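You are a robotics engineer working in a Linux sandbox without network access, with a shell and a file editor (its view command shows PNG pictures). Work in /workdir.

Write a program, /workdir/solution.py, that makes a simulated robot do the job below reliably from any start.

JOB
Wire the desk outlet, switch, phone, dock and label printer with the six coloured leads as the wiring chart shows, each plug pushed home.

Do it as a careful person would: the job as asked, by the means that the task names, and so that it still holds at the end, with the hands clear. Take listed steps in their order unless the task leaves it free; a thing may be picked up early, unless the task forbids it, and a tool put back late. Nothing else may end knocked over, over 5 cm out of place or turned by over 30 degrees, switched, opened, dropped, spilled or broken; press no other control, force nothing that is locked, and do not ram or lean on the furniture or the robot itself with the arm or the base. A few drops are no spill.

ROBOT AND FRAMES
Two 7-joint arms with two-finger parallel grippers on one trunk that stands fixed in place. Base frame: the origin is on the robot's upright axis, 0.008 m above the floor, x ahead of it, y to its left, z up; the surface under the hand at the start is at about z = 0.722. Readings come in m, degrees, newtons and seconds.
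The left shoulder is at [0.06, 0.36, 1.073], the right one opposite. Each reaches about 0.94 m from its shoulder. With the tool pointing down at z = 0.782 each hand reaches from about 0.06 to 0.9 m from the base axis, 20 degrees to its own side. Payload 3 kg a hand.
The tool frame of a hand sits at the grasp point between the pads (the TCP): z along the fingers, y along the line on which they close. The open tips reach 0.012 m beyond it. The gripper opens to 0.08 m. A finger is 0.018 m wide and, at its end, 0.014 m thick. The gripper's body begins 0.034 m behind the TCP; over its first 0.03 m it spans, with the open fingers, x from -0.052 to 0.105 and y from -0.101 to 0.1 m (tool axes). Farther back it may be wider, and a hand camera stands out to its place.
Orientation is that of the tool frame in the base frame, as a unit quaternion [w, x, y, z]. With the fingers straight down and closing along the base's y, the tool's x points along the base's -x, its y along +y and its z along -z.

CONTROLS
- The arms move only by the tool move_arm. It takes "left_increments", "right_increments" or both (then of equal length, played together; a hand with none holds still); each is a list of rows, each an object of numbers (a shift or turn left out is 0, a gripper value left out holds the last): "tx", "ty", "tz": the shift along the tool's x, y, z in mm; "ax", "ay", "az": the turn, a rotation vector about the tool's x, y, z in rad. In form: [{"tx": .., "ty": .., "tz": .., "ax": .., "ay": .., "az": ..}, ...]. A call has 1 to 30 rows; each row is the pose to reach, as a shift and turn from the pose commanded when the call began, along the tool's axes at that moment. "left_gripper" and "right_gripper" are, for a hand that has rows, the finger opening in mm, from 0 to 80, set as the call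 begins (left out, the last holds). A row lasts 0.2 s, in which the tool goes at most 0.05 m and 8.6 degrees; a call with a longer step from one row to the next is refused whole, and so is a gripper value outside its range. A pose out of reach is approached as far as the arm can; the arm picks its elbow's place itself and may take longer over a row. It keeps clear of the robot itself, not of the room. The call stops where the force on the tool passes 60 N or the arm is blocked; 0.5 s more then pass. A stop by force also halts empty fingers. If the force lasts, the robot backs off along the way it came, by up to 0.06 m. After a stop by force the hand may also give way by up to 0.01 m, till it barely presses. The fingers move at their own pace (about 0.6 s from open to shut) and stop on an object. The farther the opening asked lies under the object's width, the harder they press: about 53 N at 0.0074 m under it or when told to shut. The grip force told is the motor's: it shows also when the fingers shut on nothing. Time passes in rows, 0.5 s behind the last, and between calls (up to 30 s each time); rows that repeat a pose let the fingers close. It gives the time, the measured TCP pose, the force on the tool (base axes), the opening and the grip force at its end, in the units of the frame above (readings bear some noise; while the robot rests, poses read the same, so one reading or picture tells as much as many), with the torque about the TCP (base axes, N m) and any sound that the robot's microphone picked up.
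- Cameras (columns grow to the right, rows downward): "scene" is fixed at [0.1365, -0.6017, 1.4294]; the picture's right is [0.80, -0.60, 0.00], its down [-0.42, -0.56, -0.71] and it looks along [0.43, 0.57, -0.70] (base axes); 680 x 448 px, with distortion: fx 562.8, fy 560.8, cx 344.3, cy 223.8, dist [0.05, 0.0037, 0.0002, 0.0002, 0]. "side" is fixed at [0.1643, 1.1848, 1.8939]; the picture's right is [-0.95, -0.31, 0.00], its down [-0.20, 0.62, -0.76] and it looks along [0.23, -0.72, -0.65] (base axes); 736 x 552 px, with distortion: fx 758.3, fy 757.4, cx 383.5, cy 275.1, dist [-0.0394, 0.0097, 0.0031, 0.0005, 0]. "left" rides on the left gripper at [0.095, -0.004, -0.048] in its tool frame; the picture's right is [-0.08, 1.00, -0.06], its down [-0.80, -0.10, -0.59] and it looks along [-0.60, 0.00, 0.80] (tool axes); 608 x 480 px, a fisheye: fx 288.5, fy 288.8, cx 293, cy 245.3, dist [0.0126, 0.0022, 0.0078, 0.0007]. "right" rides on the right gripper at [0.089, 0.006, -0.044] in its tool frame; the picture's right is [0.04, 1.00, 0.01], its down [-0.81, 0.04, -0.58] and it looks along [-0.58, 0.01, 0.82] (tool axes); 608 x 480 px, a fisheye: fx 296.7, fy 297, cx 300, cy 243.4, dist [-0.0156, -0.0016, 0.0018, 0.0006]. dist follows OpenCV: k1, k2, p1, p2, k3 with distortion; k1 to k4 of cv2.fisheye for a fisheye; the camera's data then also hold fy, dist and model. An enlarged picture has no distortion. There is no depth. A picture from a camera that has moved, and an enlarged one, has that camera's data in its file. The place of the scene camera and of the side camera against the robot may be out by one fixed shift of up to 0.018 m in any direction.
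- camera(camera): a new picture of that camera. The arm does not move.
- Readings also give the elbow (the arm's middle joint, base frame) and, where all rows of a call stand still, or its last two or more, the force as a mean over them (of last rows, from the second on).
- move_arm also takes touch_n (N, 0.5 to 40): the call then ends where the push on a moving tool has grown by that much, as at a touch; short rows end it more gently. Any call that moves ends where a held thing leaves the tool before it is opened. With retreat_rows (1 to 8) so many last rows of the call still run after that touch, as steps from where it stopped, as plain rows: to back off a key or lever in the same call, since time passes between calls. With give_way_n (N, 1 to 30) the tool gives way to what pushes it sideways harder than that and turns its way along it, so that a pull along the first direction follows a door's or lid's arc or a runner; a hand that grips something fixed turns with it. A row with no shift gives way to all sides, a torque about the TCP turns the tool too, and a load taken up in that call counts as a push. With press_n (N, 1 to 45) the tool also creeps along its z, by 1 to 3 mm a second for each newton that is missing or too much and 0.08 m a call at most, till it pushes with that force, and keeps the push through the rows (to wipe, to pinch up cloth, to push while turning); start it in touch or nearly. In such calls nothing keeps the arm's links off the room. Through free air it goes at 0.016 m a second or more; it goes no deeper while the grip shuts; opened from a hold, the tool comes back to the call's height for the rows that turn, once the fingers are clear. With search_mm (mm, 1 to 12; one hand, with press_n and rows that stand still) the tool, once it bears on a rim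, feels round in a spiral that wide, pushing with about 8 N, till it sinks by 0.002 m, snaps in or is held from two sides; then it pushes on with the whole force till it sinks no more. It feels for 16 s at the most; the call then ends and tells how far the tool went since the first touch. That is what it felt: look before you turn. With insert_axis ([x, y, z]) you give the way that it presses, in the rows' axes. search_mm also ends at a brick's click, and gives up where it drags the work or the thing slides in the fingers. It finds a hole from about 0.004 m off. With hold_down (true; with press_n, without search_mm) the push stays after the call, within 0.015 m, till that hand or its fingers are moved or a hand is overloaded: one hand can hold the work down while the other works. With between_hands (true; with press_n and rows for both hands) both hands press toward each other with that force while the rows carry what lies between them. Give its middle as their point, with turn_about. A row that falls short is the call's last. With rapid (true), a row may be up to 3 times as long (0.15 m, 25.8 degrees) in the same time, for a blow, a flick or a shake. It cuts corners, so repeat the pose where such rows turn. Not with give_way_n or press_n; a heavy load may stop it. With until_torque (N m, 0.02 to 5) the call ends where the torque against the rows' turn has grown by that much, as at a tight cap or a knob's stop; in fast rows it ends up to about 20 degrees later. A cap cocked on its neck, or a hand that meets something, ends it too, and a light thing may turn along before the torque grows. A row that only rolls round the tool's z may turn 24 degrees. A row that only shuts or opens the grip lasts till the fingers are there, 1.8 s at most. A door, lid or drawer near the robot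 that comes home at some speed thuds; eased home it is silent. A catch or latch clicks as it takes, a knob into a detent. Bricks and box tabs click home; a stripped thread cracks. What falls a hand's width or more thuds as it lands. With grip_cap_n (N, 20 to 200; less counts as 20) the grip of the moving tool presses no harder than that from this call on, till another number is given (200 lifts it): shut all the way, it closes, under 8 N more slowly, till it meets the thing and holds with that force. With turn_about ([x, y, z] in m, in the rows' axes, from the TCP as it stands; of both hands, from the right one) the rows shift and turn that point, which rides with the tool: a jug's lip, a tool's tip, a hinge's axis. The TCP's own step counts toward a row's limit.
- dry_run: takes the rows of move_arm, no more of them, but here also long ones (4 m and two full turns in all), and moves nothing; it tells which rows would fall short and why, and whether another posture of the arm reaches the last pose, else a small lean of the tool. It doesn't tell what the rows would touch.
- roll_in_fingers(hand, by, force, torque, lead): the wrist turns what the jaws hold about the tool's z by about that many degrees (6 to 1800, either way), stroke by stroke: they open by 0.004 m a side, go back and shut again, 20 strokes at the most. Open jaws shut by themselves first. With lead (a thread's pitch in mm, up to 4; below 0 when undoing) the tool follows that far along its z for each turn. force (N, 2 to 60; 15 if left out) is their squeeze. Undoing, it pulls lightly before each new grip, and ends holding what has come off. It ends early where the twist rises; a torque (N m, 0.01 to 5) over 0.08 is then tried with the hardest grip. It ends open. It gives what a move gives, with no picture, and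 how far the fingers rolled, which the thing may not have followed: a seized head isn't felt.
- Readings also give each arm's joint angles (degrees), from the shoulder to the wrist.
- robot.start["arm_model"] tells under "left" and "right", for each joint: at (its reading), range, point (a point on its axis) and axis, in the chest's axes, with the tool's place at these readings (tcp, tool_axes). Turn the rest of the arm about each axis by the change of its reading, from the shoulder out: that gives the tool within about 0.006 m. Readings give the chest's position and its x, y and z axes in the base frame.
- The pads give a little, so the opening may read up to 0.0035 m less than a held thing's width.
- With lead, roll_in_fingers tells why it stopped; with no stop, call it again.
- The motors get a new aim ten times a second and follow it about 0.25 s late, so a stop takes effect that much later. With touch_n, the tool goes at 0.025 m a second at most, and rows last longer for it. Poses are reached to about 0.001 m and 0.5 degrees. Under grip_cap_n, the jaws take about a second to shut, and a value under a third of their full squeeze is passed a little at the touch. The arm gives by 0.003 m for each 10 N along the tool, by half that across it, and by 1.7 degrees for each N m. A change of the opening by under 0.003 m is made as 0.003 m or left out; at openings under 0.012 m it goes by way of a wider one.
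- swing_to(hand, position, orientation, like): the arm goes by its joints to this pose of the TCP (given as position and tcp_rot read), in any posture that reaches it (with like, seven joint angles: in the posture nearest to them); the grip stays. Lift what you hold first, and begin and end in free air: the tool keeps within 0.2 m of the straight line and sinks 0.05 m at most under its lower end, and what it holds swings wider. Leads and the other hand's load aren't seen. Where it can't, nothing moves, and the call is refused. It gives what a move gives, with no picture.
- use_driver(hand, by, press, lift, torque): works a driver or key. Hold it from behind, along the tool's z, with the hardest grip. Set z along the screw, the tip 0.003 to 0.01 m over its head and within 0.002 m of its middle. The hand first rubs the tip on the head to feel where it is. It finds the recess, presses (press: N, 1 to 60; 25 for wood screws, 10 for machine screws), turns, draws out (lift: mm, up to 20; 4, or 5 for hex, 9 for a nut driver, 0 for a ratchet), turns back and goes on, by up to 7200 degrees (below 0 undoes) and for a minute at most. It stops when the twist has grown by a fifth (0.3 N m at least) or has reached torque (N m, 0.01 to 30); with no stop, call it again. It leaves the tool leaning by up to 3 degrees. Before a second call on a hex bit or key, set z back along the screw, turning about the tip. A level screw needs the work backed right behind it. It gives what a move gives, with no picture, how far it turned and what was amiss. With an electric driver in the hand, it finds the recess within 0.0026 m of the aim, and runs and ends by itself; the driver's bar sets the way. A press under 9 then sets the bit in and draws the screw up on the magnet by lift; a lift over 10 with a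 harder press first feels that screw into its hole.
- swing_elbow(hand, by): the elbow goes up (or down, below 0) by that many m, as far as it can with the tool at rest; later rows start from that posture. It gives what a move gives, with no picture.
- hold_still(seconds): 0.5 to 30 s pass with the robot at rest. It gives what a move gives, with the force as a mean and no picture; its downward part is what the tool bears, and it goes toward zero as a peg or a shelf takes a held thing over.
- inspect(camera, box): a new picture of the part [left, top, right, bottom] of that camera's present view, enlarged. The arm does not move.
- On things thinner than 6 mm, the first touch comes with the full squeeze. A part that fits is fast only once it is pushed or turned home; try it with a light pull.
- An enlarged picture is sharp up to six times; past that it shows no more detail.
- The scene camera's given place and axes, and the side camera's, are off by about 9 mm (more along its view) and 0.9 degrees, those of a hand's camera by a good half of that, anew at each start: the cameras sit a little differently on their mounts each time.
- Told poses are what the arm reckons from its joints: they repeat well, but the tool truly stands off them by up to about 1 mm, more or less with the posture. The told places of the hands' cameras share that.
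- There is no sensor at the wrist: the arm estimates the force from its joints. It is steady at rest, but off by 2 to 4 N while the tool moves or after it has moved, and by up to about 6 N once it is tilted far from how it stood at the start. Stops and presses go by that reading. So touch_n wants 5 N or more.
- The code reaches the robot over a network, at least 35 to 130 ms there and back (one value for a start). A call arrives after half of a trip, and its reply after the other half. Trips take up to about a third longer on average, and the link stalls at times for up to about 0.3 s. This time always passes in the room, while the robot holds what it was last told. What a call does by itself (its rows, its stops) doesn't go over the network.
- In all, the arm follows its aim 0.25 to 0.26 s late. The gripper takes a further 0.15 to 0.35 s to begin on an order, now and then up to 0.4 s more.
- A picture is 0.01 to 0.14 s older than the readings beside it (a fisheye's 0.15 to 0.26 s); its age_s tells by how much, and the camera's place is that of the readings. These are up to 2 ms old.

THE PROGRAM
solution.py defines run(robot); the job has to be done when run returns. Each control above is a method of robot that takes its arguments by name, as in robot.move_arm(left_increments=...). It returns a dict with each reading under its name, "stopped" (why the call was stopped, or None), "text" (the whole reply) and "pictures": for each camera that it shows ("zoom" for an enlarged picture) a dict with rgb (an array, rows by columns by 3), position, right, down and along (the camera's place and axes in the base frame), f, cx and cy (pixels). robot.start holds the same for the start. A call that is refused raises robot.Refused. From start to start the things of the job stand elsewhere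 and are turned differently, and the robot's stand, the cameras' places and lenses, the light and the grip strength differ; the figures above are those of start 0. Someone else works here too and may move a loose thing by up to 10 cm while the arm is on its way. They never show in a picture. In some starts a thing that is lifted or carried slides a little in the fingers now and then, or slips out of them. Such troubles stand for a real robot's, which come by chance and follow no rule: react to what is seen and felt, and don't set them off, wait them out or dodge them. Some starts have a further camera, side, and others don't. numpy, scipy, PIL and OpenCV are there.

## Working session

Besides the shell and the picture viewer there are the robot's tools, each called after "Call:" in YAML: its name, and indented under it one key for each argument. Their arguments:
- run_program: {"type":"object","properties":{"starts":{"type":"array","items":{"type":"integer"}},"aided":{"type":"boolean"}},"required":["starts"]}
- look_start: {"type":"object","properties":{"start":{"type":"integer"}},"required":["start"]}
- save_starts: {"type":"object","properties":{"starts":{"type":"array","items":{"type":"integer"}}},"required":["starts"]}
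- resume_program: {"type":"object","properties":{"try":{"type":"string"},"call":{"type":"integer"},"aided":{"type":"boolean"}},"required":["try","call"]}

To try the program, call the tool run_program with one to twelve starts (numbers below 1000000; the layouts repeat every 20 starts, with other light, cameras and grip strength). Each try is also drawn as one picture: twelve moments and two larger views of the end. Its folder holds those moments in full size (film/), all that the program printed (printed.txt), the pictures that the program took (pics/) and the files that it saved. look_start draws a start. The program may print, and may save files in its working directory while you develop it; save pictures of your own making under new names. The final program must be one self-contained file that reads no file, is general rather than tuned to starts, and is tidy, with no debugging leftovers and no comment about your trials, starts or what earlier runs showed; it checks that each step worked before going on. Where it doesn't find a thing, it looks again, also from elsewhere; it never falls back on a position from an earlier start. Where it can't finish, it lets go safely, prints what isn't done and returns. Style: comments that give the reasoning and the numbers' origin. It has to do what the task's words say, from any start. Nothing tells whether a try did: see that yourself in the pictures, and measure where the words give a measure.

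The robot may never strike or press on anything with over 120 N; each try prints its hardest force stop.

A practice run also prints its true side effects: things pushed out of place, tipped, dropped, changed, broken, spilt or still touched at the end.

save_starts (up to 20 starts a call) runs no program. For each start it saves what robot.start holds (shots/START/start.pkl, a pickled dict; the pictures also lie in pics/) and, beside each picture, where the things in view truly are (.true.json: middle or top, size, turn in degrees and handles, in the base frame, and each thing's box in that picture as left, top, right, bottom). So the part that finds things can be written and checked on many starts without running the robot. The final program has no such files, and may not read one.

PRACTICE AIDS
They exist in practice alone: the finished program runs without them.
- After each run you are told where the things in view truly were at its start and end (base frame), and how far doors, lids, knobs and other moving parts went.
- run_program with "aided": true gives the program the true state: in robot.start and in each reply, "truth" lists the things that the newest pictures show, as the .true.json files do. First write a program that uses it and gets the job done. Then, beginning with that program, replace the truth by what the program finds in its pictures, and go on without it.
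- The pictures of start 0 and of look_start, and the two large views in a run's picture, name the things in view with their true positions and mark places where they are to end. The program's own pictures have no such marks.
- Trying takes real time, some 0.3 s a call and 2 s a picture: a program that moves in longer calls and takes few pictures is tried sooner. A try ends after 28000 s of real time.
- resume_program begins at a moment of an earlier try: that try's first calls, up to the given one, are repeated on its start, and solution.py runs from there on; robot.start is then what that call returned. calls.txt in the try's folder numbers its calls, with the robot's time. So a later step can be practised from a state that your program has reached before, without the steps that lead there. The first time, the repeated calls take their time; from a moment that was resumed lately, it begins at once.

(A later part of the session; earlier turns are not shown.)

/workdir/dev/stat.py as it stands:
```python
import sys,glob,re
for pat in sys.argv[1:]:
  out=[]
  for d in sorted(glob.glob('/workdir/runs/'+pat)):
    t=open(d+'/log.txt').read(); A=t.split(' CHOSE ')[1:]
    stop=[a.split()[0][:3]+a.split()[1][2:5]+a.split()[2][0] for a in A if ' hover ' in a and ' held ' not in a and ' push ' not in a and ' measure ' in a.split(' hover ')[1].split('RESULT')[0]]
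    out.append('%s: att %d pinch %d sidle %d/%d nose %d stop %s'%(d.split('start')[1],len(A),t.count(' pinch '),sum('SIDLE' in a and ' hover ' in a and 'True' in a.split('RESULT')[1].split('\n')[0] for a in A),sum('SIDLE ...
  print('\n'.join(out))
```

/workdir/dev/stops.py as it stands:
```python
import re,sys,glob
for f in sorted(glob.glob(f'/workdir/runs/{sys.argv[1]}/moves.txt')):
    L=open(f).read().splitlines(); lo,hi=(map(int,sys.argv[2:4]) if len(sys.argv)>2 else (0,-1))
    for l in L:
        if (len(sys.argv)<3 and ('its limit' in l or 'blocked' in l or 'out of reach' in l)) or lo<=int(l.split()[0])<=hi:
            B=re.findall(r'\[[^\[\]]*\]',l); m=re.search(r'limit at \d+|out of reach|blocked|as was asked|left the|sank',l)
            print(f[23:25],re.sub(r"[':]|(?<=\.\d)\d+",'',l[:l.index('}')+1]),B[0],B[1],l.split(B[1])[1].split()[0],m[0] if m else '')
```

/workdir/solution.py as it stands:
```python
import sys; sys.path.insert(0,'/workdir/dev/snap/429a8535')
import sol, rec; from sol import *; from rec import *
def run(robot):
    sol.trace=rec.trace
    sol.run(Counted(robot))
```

Call:
run_program:
  starts: [110,111,114,116,122,125,129,138]

```text
start 110: the program ran to its end; ended at 1589 s after 747 calls; force stops 0; side effects: none; picture: runs/030_start110/film.png
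truly, at the start (base frame, m): yellow lead middle [0.501, 0.127, 0.732]; yellow plug middle [0.614, 0.137, 0.736], turned -101.0 degrees; yellow plug middle [0.603, 0.078, 0.736], turned -100.0 degrees; black lead middle [0.533, 0.261, 0.732]; black plug middle [0.639, 0.214, 0.735], turned -123.0 degrees; black plug middle [0.606, 0.195, 0.735], turned -109.0 degrees; blue lead middle [0.595, 0.01, 0.733]; blue plug middle [0.715, 0.0, 0.736], turned -147.0 degrees; blue plug middle [0.619, -0.128, 0.736], turned -154.0 degrees; green lead middle [0.57, 0.093, 0.733]; green plug middle [0.71, 0.11, 0.734], turned -92.0 degrees; green plug middle [0.622, 0.031, 0.734], turned -68.0 degrees; red lead middle [0.501, -0.368, 0.732]; red plug middle [0.596, -0.363, 0.736], turned -111.0 degrees; red plug middle [0.619, -0.406, 0.736], turned -99.0 degrees; white lead middle [0.509, -0.258, 0.735]
truly, at the end (base frame, m): yellow lead middle [0.65, 0.197, 0.746]; yellow plug middle [0.757, 0.279, 0.758], turned -92.0 degrees; yellow plug middle [0.748, 0.103, 0.758], turned -93.0 degrees; black lead middle [0.645, 0.197, 0.742]; black plug middle [0.753, 0.237, 0.757], turned -93.0 degrees; black plug middle [0.748, 0.146, 0.757], turned -94.0 degrees; blue lead middle [0.655, -0.029, 0.747]; blue plug middle [0.746, 0.061, 0.758], turned -93.0 degrees; blue plug middle [0.744, -0.033, 0.758], turned -93.0 degrees; green lead middle [0.651, -0.112, 0.749]; green plug middle [0.743, -0.077, 0.758], turned -93.0 degrees; green plug middle [0.731, -0.231, 0.758], turned -93.0 degrees; red lead middle [0.633, -0.132, 0.742]; red plug middle [0.74, -0.121, 0.758], turned -93.0 degrees; red plug middle [0.733, -0.191, 0.758], turned -93.0 degrees; white lead middle [0.621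, -0.32, 0.745]
All twelve plugs are home.

start 111: the program ran to its end; ended at 1777 s after 827 calls; force stops 2, the hardest at 60 N; side effects: none; picture: runs/030_start111/film.png
truly, at the start (base frame, m): yellow lead middle [0.527, 0.124, 0.727]; yellow plug middle [0.623, 0.199, 0.729], turned -64.0 degrees; yellow plug middle [0.632, 0.133, 0.729], turned -62.0 degrees; black lead middle [0.419, 0.223, 0.725]; black plug middle [0.487, 0.283, 0.728], turned -96.0 degrees; black plug middle [0.55, 0.217, 0.728], turned -81.0 degrees; blue lead middle [0.463, -0.111, 0.727]; blue plug middle [0.562, -0.098, 0.729], turned -106.0 degrees; blue plug middle [0.578, -0.123, 0.729], turned -70.0 degrees; green lead middle [0.48, 0.039, 0.725]; green plug middle [0.563, 0.039, 0.728], turned -119.0 degrees; green plug middle [0.588, -0.046, 0.728], turned -119.0 degrees; red lead middle [0.451, -0.365, 0.725]; red plug middle [0.58, -0.325, 0.729], turned -82.0 degrees; red plug middle [0.531, -0.423, 0.729], turned -71.0 degrees; white lead middle [0.487, -0.142, 0.725]
truly, at the end (base frame, m): yellow lead middle [0.57, 0.198, 0.738]; yellow plug middle [0.673, 0.283, 0.751], turned -91.0 degrees; yellow plug middle [0.67, 0.107, 0.751], turned -91.0 degrees; black lead middle [0.564, 0.189, 0.737]; black plug middle [0.671, 0.241, 0.751], turned -91.0 degrees; black plug middle [0.669, 0.149, 0.752], turned -91.0 degrees; blue lead middle [0.562, 0.021, 0.737]; blue plug middle [0.669, 0.064, 0.751], turned -91.0 degrees; blue plug middle [0.67, -0.033, 0.751], turned -91.0 degrees; green lead middle [0.569, -0.127, 0.736]; green plug middle [0.669, -0.077, 0.751], turned -91.0 degrees; green plug middle [0.663, -0.228, 0.751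], turned -91.0 degrees; red lead middle [0.559, -0.138, 0.738]; red plug middle [0.668, -0.122, 0.751], turned -91.0 degrees; red plug middle [0.663, -0.187, 0.752], turned -91.0 degrees; white lead middle [0.577, -0.273, 0.74]
All twelve plugs are home.

start 114: the program ran to its end; ended at 1503 s after 680 calls; force stops 0; side effects: none; picture: runs/030_start114/film.png
truly, at the start (base frame, m): yellow lead middle [0.473, 0.124, 0.74]; yellow plug middle [0.528, 0.199, 0.743], turned -87.0 degrees; yellow plug middle [0.61, 0.121, 0.743], turned -95.0 degrees; black lead middle [0.425, 0.291, 0.739]; black plug middle [0.529, 0.341, 0.742], turned -76.0 degrees; black plug middle [0.533, 0.258, 0.742], turned -100.0 degrees; blue lead middle [0.48, -0.104, 0.74]; blue plug middle [0.566, -0.072, 0.743], turned -90.0 degrees; blue plug middle [0.604, -0.113, 0.743], turned -91.0 degrees; green lead middle [0.484, 0.008, 0.739]; green plug middle [0.556, 0.108, 0.742], turned -56.0 degrees; green plug middle [0.611, -0.06, 0.742], turned -106.0 degrees; red lead middle [0.378, -0.244, 0.737]; red plug middle [0.491, -0.222, 0.743], turned -95.0 degrees; red plug middle [0.475, -0.311, 0.743], turned -115.0 degrees; white lead middle [0.499, -0.22, 0.739]
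truly, at the end (base frame, m): yellow lead middle [0.561, 0.225, 0.752]; yellow plug middle [0.661, 0.319, 0.765], turned -89.0 degrees; yellow plug middle [0.663, 0.143, 0.765], turned -90.0 degrees; black lead middle [0.555, 0.232, 0.751]; black plug middle [0.66, 0.278, 0.765], turned -90.0 degrees; black plug middle [0.661, 0.185, 0.765], turned -90.0 degrees; blue lead middle [0.559, 0.071, 0.75]; blue plug middle [0.663, 0.102, 0.765], turned -90.0 degrees; blue plug middle [0.667, 0.041, 0.765], turned -90.0 degrees; green lead middle [0.567, -0.091, 0.751]; green plug middle [0.668, -0.002, 0.765], turned -89.0 degrees; green plug middle [0.665, -0.192, 0.765], turned -90.0 degrees; red lead middle [0.559, -0.102, 0.749]; red plug middle [0.667, -0.046, 0.765], turned -89.0 degrees; red plug middle [0.664, -0.152, 0.765], turned -90.0 degrees; white lead middle [0.572, -0.232, 0.751]
All twelve plugs are home.

start 116: the program ran to its end; ended at 1832 s after 850 calls; force stops 0; side effects: none; picture: runs/030_start116/film.png
truly, at the start (base frame, m): yellow lead middle [0.593, 0.038, 0.727]; yellow plug middle [0.679, -0.003, 0.731], turned -135.0 degrees; yellow plug middle [0.678, -0.054, 0.731], turned -128.0 degrees; black lead middle [0.618, 0.129, 0.727]; black plug middle [0.738, 0.123, 0.73], turned -105.0 degrees; black plug middle [0.704, 0.103, 0.73], turned -68.0 degrees; blue lead middle [0.529, -0.214, 0.73]; blue plug middle [0.66, -0.223, 0.731], turned -71.0 degrees; blue plug middle [0.58, -0.22, 0.731], turned -50.0 degrees; green lead middle [0.525, -0.092, 0.727]; green plug middle [0.615, -0.093, 0.729], turned -121.0 degrees; green plug middle [0.642, -0.142, 0.729], turned -103.0 degrees; red lead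 middle [0.456, -0.524, 0.727]; red plug middle [0.555, -0.485, 0.731], turned -64.0 degrees; red plug middle [0.57, -0.541, 0.731], turned -90.0 degrees; white lead middle [0.506, -0.304, 0.727]
truly, at the end (base frame, m): yellow lead middle [0.675, 0.037, 0.738]; yellow plug middle [0.795, 0.097, 0.753], turned -104.0 degrees; yellow plug middle [0.752, -0.073, 0.753], turned -105.0 degrees; black lead middle [0.67, 0.043, 0.739]; black plug middle [0.783, 0.057, 0.753], turned -104.0 degrees; black plug middle [0.761, -0.032, 0.753], turned -104.0 degrees; blue lead middle [0.63, -0.153, 0.74]; blue plug middle [0.742, -0.115, 0.753], turned -103.0 degrees; blue plug middle [0.726, -0.191, 0.753], turned -104.0 degrees; green lead middle [0.607, -0.268, 0.742]; green plug middle [0.716, -0.234, 0.753], turned -104.0 degrees; green plug middle [0.671, -0.399, 0.753], turned -105.0 degrees; red lead middle [0.632, -0.247, 0.743]; red plug middle [0.704, -0.277, 0.753], turned -104.0 degrees; red plug middle [0.68, -0.359, 0.753], turned -104.0 degrees; white lead middle [0.546, -0.464, 0.737]
All twelve plugs are home.

start 122: the program ran to its end; ended at 1411 s after 669 calls; force stops 0; side effects: none; picture: runs/030_start122/film.png
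truly, at the start (base frame, m): yellow lead middle [0.62, 0.156, 0.74]; yellow plug middle [0.72, 0.224, 0.743], turned -84.0 degrees; yellow plug middle [0.733, 0.103, 0.743], turned -79.0 degrees; black lead middle [0.616, 0.283, 0.739]; black plug middle [0.708, 0.314, 0.742], turned -95.0 degrees; black plug middle [0.735, 0.249, 0.742], turned -98.0 degrees; blue lead middle [0.53, -0.085, 0.741]; blue plug middle [0.62, -0.08, 0.743], turned -110.0 degrees; blue plug middle [0.651, -0.112, 0.743], turned -94.0 degrees; green lead middle [0.576, -0.024, 0.739]; green plug middle [0.64, 0.041, 0.742], turned -73.0 degrees; green plug middle [0.693, 0.021, 0.742], turned -50.0 degrees; red lead middle [0.548, -0.373, 0.74]; red plug middle [0.587, -0.268, 0.743], turned -66.0 degrees; red plug middle [0.685, -0.374, 0.743], turned -45.0 degrees; white lead middle [0.586, -0.168, 0.739]
truly, at the end (base frame, m): yellow lead middle [0.676, 0.223, 0.751]; yellow plug middle [0.785, 0.295, 0.765], turned -96.0 degrees; yellow plug middle [0.766, 0.121, 0.765], turned -96.0 degrees; black lead middle [0.669, 0.216, 0.751]; black plug middle [0.779, 0.255, 0.765], turned -96.0 degrees; black plug middle [0.769, 0.162, 0.764], turned -96.0 degrees; blue lead middle [0.653, 0.019, 0.751]; blue plug middle [0.761, 0.08, 0.765], turned -96.0 degrees; blue plug middle [0.755, -0.03, 0.765], turned -96.0 degrees; green lead middle [0.645, -0.106, 0.751]; green plug middle [0.75, -0.072, 0.764], turned -97.0 degrees; green plug middle [0.729, -0.212, 0.764], turned -97.0 degrees; red lead middle [0.653, -0.093, 0.755]; red plug middle [0.745, -0.114, 0.764], turned -97.0 degrees; red plug middle [0.733, -0.173, 0.765], turned -96.0 degrees; white lead middle [0.616,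 -0.278, 0.75]
All twelve plugs are home.

start 125: the program ran to its end; ended at 1466 s after 689 calls; force stops 0; side effects: none; picture: runs/030_start125/film.png
truly, at the start (base frame, m): yellow lead middle [0.365, 0.308, 0.727]; yellow plug middle [0.478, 0.333, 0.731], turned -99.0 degrees; yellow plug middle [0.469, 0.294, 0.731], turned -74.0 degrees; black lead middle [0.309, 0.381, 0.727]; black plug middle [0.38, 0.455, 0.73], turned -48.0 degrees; black plug middle [0.417, 0.423, 0.73], turned -57.0 degrees; blue lead middle [0.417, 0.052, 0.727]; blue plug middle [0.505, 0.124, 0.731], turned -66.0 degrees; blue plug middle [0.529, 0.069, 0.731], turned -66.0 degrees; green lead middle [0.44, 0.156, 0.727]; green plug middle [0.478, 0.251, 0.729], turned -35.0 degrees; green plug middle [0.566, 0.2, 0.729], turned -62.0 degrees; red lead middle [0.343, -0.067, 0.724]; red plug middle [0.438, -0.095, 0.731], turned -139.0 degrees; red plug middle [0.43, -0.157, 0.731], turned -126.0 degrees; white lead middle [0.428, 0.004, 0.729]
truly, at the end (base frame, m): yellow lead middle [0.453, 0.365, 0.738]; yellow plug middle [0.537, 0.473, 0.754], turned -79.0 degrees; yellow plug middle [0.569, 0.299, 0.754], turned -80.0 degrees; black lead middle [0.446, 0.373, 0.74]; black plug middle [0.544, 0.429, 0.754], turned -80.0 degrees; black plug middle [0.56, 0.341, 0.754], turned -80.0 degrees; blue lead middle [0.48, 0.188, 0.739]; blue plug middle [0.577, 0.255, 0.754], turned -80.0 degrees; blue plug middle [0.595, 0.162, 0.754], turned -80.0 degrees; green lead middle [0.525, 0.003, 0.739]; green plug middle [0.604, 0.117, 0.754], turned -79.0 degrees; green plug middle [0.63, -0.031, 0.754], turned -79.0 degrees; red lead middle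 [0.51, 0.02, 0.739]; red plug middle [0.612, 0.072, 0.754], turned -80.0 degrees; red plug middle [0.622, 0.01, 0.754], turned -80.0 degrees; white lead middle [0.541, -0.126, 0.739]
All twelve plugs are home.

start 129: the program ran to its end; ended at 1961 s after 894 calls; force stops 0; side effects: none; picture: runs/030_start129/film.png
truly, at the start (base frame, m): yellow lead middle [0.366, 0.247, 0.724]; yellow plug middle [0.452, 0.255, 0.727], turned -120.0 degrees; yellow plug middle [0.492, 0.22, 0.727], turned -94.0 degrees; black lead middle [0.389, 0.368, 0.723]; black plug middle [0.507, 0.349, 0.726], turned -113.0 degrees; black plug middle [0.469, 0.3, 0.726], turned -103.0 degrees; blue lead middle [0.431, -0.01, 0.724]; blue plug middle [0.545, 0.034, 0.727], turned -82.0 degrees; blue plug middle [0.534, -0.027, 0.728], turned -76.0 degrees; green lead middle [0.394, 0.105, 0.723]; green plug middle [0.488, 0.131, 0.726], turned -101.0 degrees; green plug middle [0.514, 0.105, 0.726], turned -75.0 degrees; red lead middle [0.396, -0.213, 0.724]; red plug middle [0.471, -0.182, 0.727], turned -129.0 degrees; red plug middle [0.519, -0.203, 0.727], turned -71.0 degrees; white lead middle [0.426, -0.084, 0.724]
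truly, at the end (base frame, m): yellow lead middle [0.476, 0.309, 0.738]; yellow plug middle [0.574, 0.405, 0.75], turned -86.0 degrees; yellow plug middle [0.583, 0.228, 0.75], turned -87.0 degrees; black lead middle [0.47, 0.319, 0.735]; black plug middle [0.574, 0.362, 0.75], turned -87.0 degrees; black plug middle [0.579, 0.273, 0.75], turned -89.0 degrees; blue lead middle [0.538, 0.071, 0.741]; blue plug middle [0.585, 0.184, 0.75], turned -85.0 degrees; blue plug middle [0.59, 0.104, 0.75], turned -85.0 degrees; green lead middle [0.493, -0.028, 0.737]; green plug middle [0.593, 0.06, 0.75], turned -87.0 degrees; green plug middle [0.6, -0.106, 0.75], turned -87.0 degrees; red lead middle [0.537, -0.047, 0.746]; red plug middle [0.595, 0.014, 0.75], turned -86.0 degrees; red plug middle [0.597, -0.064, 0.75], turned -88.0 degrees; white lead middle [0.512, -0.166, 0.735]
All twelve plugs are home.

start 138: the program ran to its end; ended at 1778 s after 837 calls; force stops 0; side effects: none; picture: runs/030_start138/film.png
truly, at the start (base frame, m): yellow lead middle [0.438, 0.251, 0.737]; yellow plug middle [0.54, 0.299, 0.741], turned -72.0 degrees; yellow plug middle [0.55, 0.231, 0.741], turned -98.0 degrees; black lead middle [0.333, 0.363, 0.737]; black plug middle [0.435, 0.373, 0.74], turned -107.0 degrees; black plug middle [0.443, 0.326, 0.74], turned -97.0 degrees; blue lead middle [0.436, -0.103, 0.737]; blue plug middle [0.476, -0.01, 0.741], turned -50.0 degrees; blue plug middle [0.566, -0.066, 0.741], turned -65.0 degrees; green lead middle [0.418, 0.117, 0.737]; green plug middle [0.516, 0.183, 0.74], turned -57.0 degrees; green plug middle [0.533, 0.09, 0.74], turned -91.0 degrees; red lead middle [0.423, -0.309, 0.737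]; red plug middle [0.471, -0.223, 0.741], turned -55.0 degrees; red plug middle [0.54, -0.254, 0.741], turned -53.0 degrees; white lead middle [0.413, -0.217, 0.737]
truly, at the end (base frame, m): yellow lead middle [0.468, 0.28, 0.749]; yellow plug middle [0.56, 0.378, 0.763], turned -85.0 degrees; yellow plug middle [0.573, 0.203, 0.764], turned -86.0 degrees; black lead middle [0.459, 0.285, 0.75]; black plug middle [0.561, 0.336, 0.763], turned -86.0 degrees; black plug middle [0.568, 0.246, 0.764], turned -86.0 degrees; blue lead middle [0.485, 0.08, 0.749]; blue plug middle [0.577, 0.16, 0.763], turned -85.0 degrees; blue plug middle [0.586, 0.071, 0.764], turned -85.0 degrees; green lead middle [0.491, -0.053, 0.748]; green plug middle [0.59, 0.027, 0.763], turned -85.0 degrees; green plug middle [0.599, -0.131, 0.763], turned -86.0 degrees; red lead middle [0.496, -0.035, 0.752]; red plug middle [0.592, -0.017, 0.763], turned -87.0 degrees; red plug middle [0.595, -0.091, 0.763], turned -86.0 degrees; white lead middle [0.497, -0.214, 0.749]
All twelve plugs are home.
```

```bash
cd /workdir && ls && cat dev/build.sh
```

```text
dev
pics
runs
shots
solution.py
src
start0
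v
#!/bin/bash
# build.sh            -> final single file solution.py (trace lines stripped)
# build.sh main.py    -> dev solution.py importing a snapshot of sol.py + rec.py, with main.py's run()
cd /workdir; (cat src/*.py; printf '\n\ndef trace(*args, **kept):\n    pass\n') > dev/sol.py
python3 -c "import ast;ast.parse(open('dev/sol.py').read())" || exit 1
if [ -n "$1" ]; then
  h=$(cat dev/sol.py dev/rec.py | md5sum | cut -c1-8); mkdir -p dev/snap/$h; cp dev/sol.py dev/rec.py dev/snap/$h/
  (echo "import sys; sys.path.insert(0,'/workdir/dev/snap/$h')"; echo "import sol, rec; from sol import *; from rec import *"; cat "$1") > solution.py
else cat src/*.py | grep -v '^ *trace(' > solution.py; python3 -c "import ast;ast.parse(open('solution.py').read())"; fi
```

```bash
cd /workdir && python3 dev/stat.py '030_*' 2>&1 | tail -40; python3 dev/stops.py '030_start111' 2>&1 | tail -40
```

```text
110: att 19 pinch 1 sidle 0/0 nose 0 stop 
111: att 20 pinch 3 sidle 0/0 nose 0 stop 
114: att 15 pinch 1 sidle 2/2 nose 0 stop 
116: att 24 pinch 3 sidle 3/4 nose 0 stop whiPRI0
122: att 16 pinch 0 sidle 2/2 nose 0 stop 
125: att 16 pinch 1 sidle 1/1 nose 0 stop 
129: att 28 pinch 5 sidle 1/1 nose 0 stop 
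138: att 22 pinch 3 sidle 0/0 nose 0 stop 
11 92 right 22 {touch_n 21.0} [0.6542, -0.0874, 0.7601] [-0.1, 0.4, 0.7] 0.077 limit at 60
11 102 right 20 {touch_n 28.0} [0.6596, -0.087, 0.7591] [-0.1, 0.4, 0.6] 0.077 limit at 60
```

```bash
cd /workdir && dev/build.sh && python3 dev/lint.py 2>&1 | tail; awk 'length>120' solution.py; wc solution.py src/*.py; grep -n "too many attempts" -B12 -A12 solution.py | head -120
```

```text
unused top ['run']
unread attrs set()
undefined in persist {'trouble'}
  1756  12033  94230 solution.py
   341   1699  14179 src/a_base.py
   219   1659  12527 src/b_devices.py
    42    322   2412 src/c_chart.py
   298   2269  16603 src/d_plugs.py
   161   1419   9575 src/g_grasp.py
   176   1088   9440 src/m_survey.py
   539   3758  31404 src/n_wiring.py
  3532  24247 190370 total
1716-                    return
1717-            for yaw, elevation in ((0, 84), (0, 84), (40, 66), (-40, 66), (0, 55)):
1718-                found = found or self.overview(yaw, elevation)
1719-                choices = list(self.choices(found))
1720-                if choices:
1721-                    break
1722-                found = None
1723-            else:
1724-                raise Stuck("a plug was not found")
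1725-            _, plug, end = min(choices, key=lambda choice: choice[0])
1726-            if self.attempt(plug, end):
1727-                found = None
1728:        raise Stuck("too many attempts failed")
1729-
1730-    def stand_clear(self):
1731-        """Set down whatever is still held, and take both hands away from the work."""
1732-        hand = self.active
1733-        if hand.reading[hand.name + "_grip_force"] > 10 and hand.opening > MM:
1734-            hand.move(Pose([*hand.aim.p[:2], self.level + 0.02], hand.aim.R), step=4 * MM, touch_n=8)
1735-            self.let_go(hand, hand.opening + 10 * MM)
1736-        self.park(hand)
1737-
1738-    def persist(self, stage):
1739-        """A stage that breaks off, say on a picture from a place that the arm didn't reach, is begun afresh."""
1740-        for _ in range(3):
```

```bash
cd /workdir && python3 dev/stops.py '030_start111' 78 112 2>&1 | tail -40; cat runs/030_start111/printed.txt | tail -20; cat runs/030_start116/printed.txt | tail
```

```text
11 79 right 5 {right_gripper 77.0} [0.6303, -0.0844, 0.8571] [0.2, 0.4, 0.3] 0.077 
11 80 right 22 {touch_n 10.0} [0.6309, -0.085, 0.7597] [0.2, 0.5, 0.7] 0.077 
11 81 right 1 {touch_n 10.0} [0.6309, -0.085, 0.7598] [0.0, 0.6, 0.6] 0.077 
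11 82 right 18 {touch_n 15.0} [0.6393, -0.0855, 0.7607] [-0.3, 1.8, 1.2] 0.077 as was asked
11 83 right 2 {} [0.6303, -0.0854, 0.76] [-1.1, 2.0, 0.2] 0.077 
11 84 right 10 {touch_n 8.0} [0.6292, -0.0861, 0.8573] [-0.4, 1.2, -0.9] 0.077 
11 85 right 8 {right_gripper 80.0} [0.6233, -0.0699, 0.8705] [-0.8, 0.9, -1.3] 0.08 
11 87 right 10 {right_gripper 80.0} [0.6215, -0.0976, 0.8705] [-0.2, 0.5, -1.2] 0.08 
11 89 right 5 {right_gripper 77.0} [0.6337, -0.0851, 0.8576] [0.2, 1.1, 0.5] 0.077 
11 90 right 22 {touch_n 10.0} [0.6337, -0.0855, 0.7598] [-1.0, 1.0, 0.8] 0.077 
11 91 right 1 {touch_n 10.0} [0.6337, -0.0855, 0.7599] [-1.0, 0.9, 1.0] 0.077 
11 92 right 22 {touch_n 21.0} [0.6542, -0.0874, 0.7601] [-0.1, 0.4, 0.7] 0.077 limit at 60
11 93 right 1 {} [0.6434, -0.0875, 0.7602] [0.9, -0.2, 0.4] 0.077 
11 94 right 10 {touch_n 8.0} [0.6433, -0.0873, 0.8571] [-1.2, 1.0, 0.5] 0.077 
11 95 right 8 {right_gripper 80.0} [0.6381, -0.0714, 0.8695] [0.0, 0.8, -0.5] 0.08 
11 97 right 10 {right_gripper 80.0} [0.6363, -0.0991, 0.87] [0.6, 1.8, 0.0] 0.08 
11 99 right 5 {right_gripper 77.0} [0.6467, -0.0867, 0.8567] [-0.3, 0.9, 0.3] 0.077 
11 100 right 22 {touch_n 10.0} [0.6471, -0.0863, 0.7593] [-0.3, 0.4, 0.4] 0.077 
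11 101 right 1 {touch_n 10.0} [0.6471, -0.0863, 0.7594] [-0.4, 0.5, 0.2] 0.077 
11 102 right 20 {touch_n 28.0} [0.6596, -0.087, 0.7591] [-0.1, 0.4, 0.6] 0.077 limit at 60
11 103 right 2 {} [0.6498, -0.087, 0.7598] [0.1, 1.2, -0.3] 0.077 
11 104 right 10 {touch_n 8.0} [0.6495, -0.087, 0.8571] [-0.7, 1.5, -0.8] 0.077 
11 105 right 8 {right_gripper 80.0} [0.6429, -0.0711, 0.8692] [-0.6, 0.9, -0.6] 0.08 
11 107 right 10 {right_gripper 80.0} [0.6419, -0.0996, 0.8694] [0.3, 1.1, -0.5] 0.08 
11 109 right 5 {right_gripper 77.0} [0.6531, -0.0856, 0.858] [-0.4, 1.6, -0.9] 0.077 
11 110 right 22 {touch_n 10.0} [0.6523, -0.0859, 0.7594] [0.3, 1.1, 0.5] 0.077 
11 111 right 1 {touch_n 10.0} [0.6524, -0.0859, 0.7595] [0.3, 1.1, 0.5] 0.077 
11 112 right 20 {touch_n 36.0} [0.6678, -0.0855, 0.76] [-15.9, 0.1, 4.6] 0.077 
All twelve plugs are home.
All twelve plugs are home.
```

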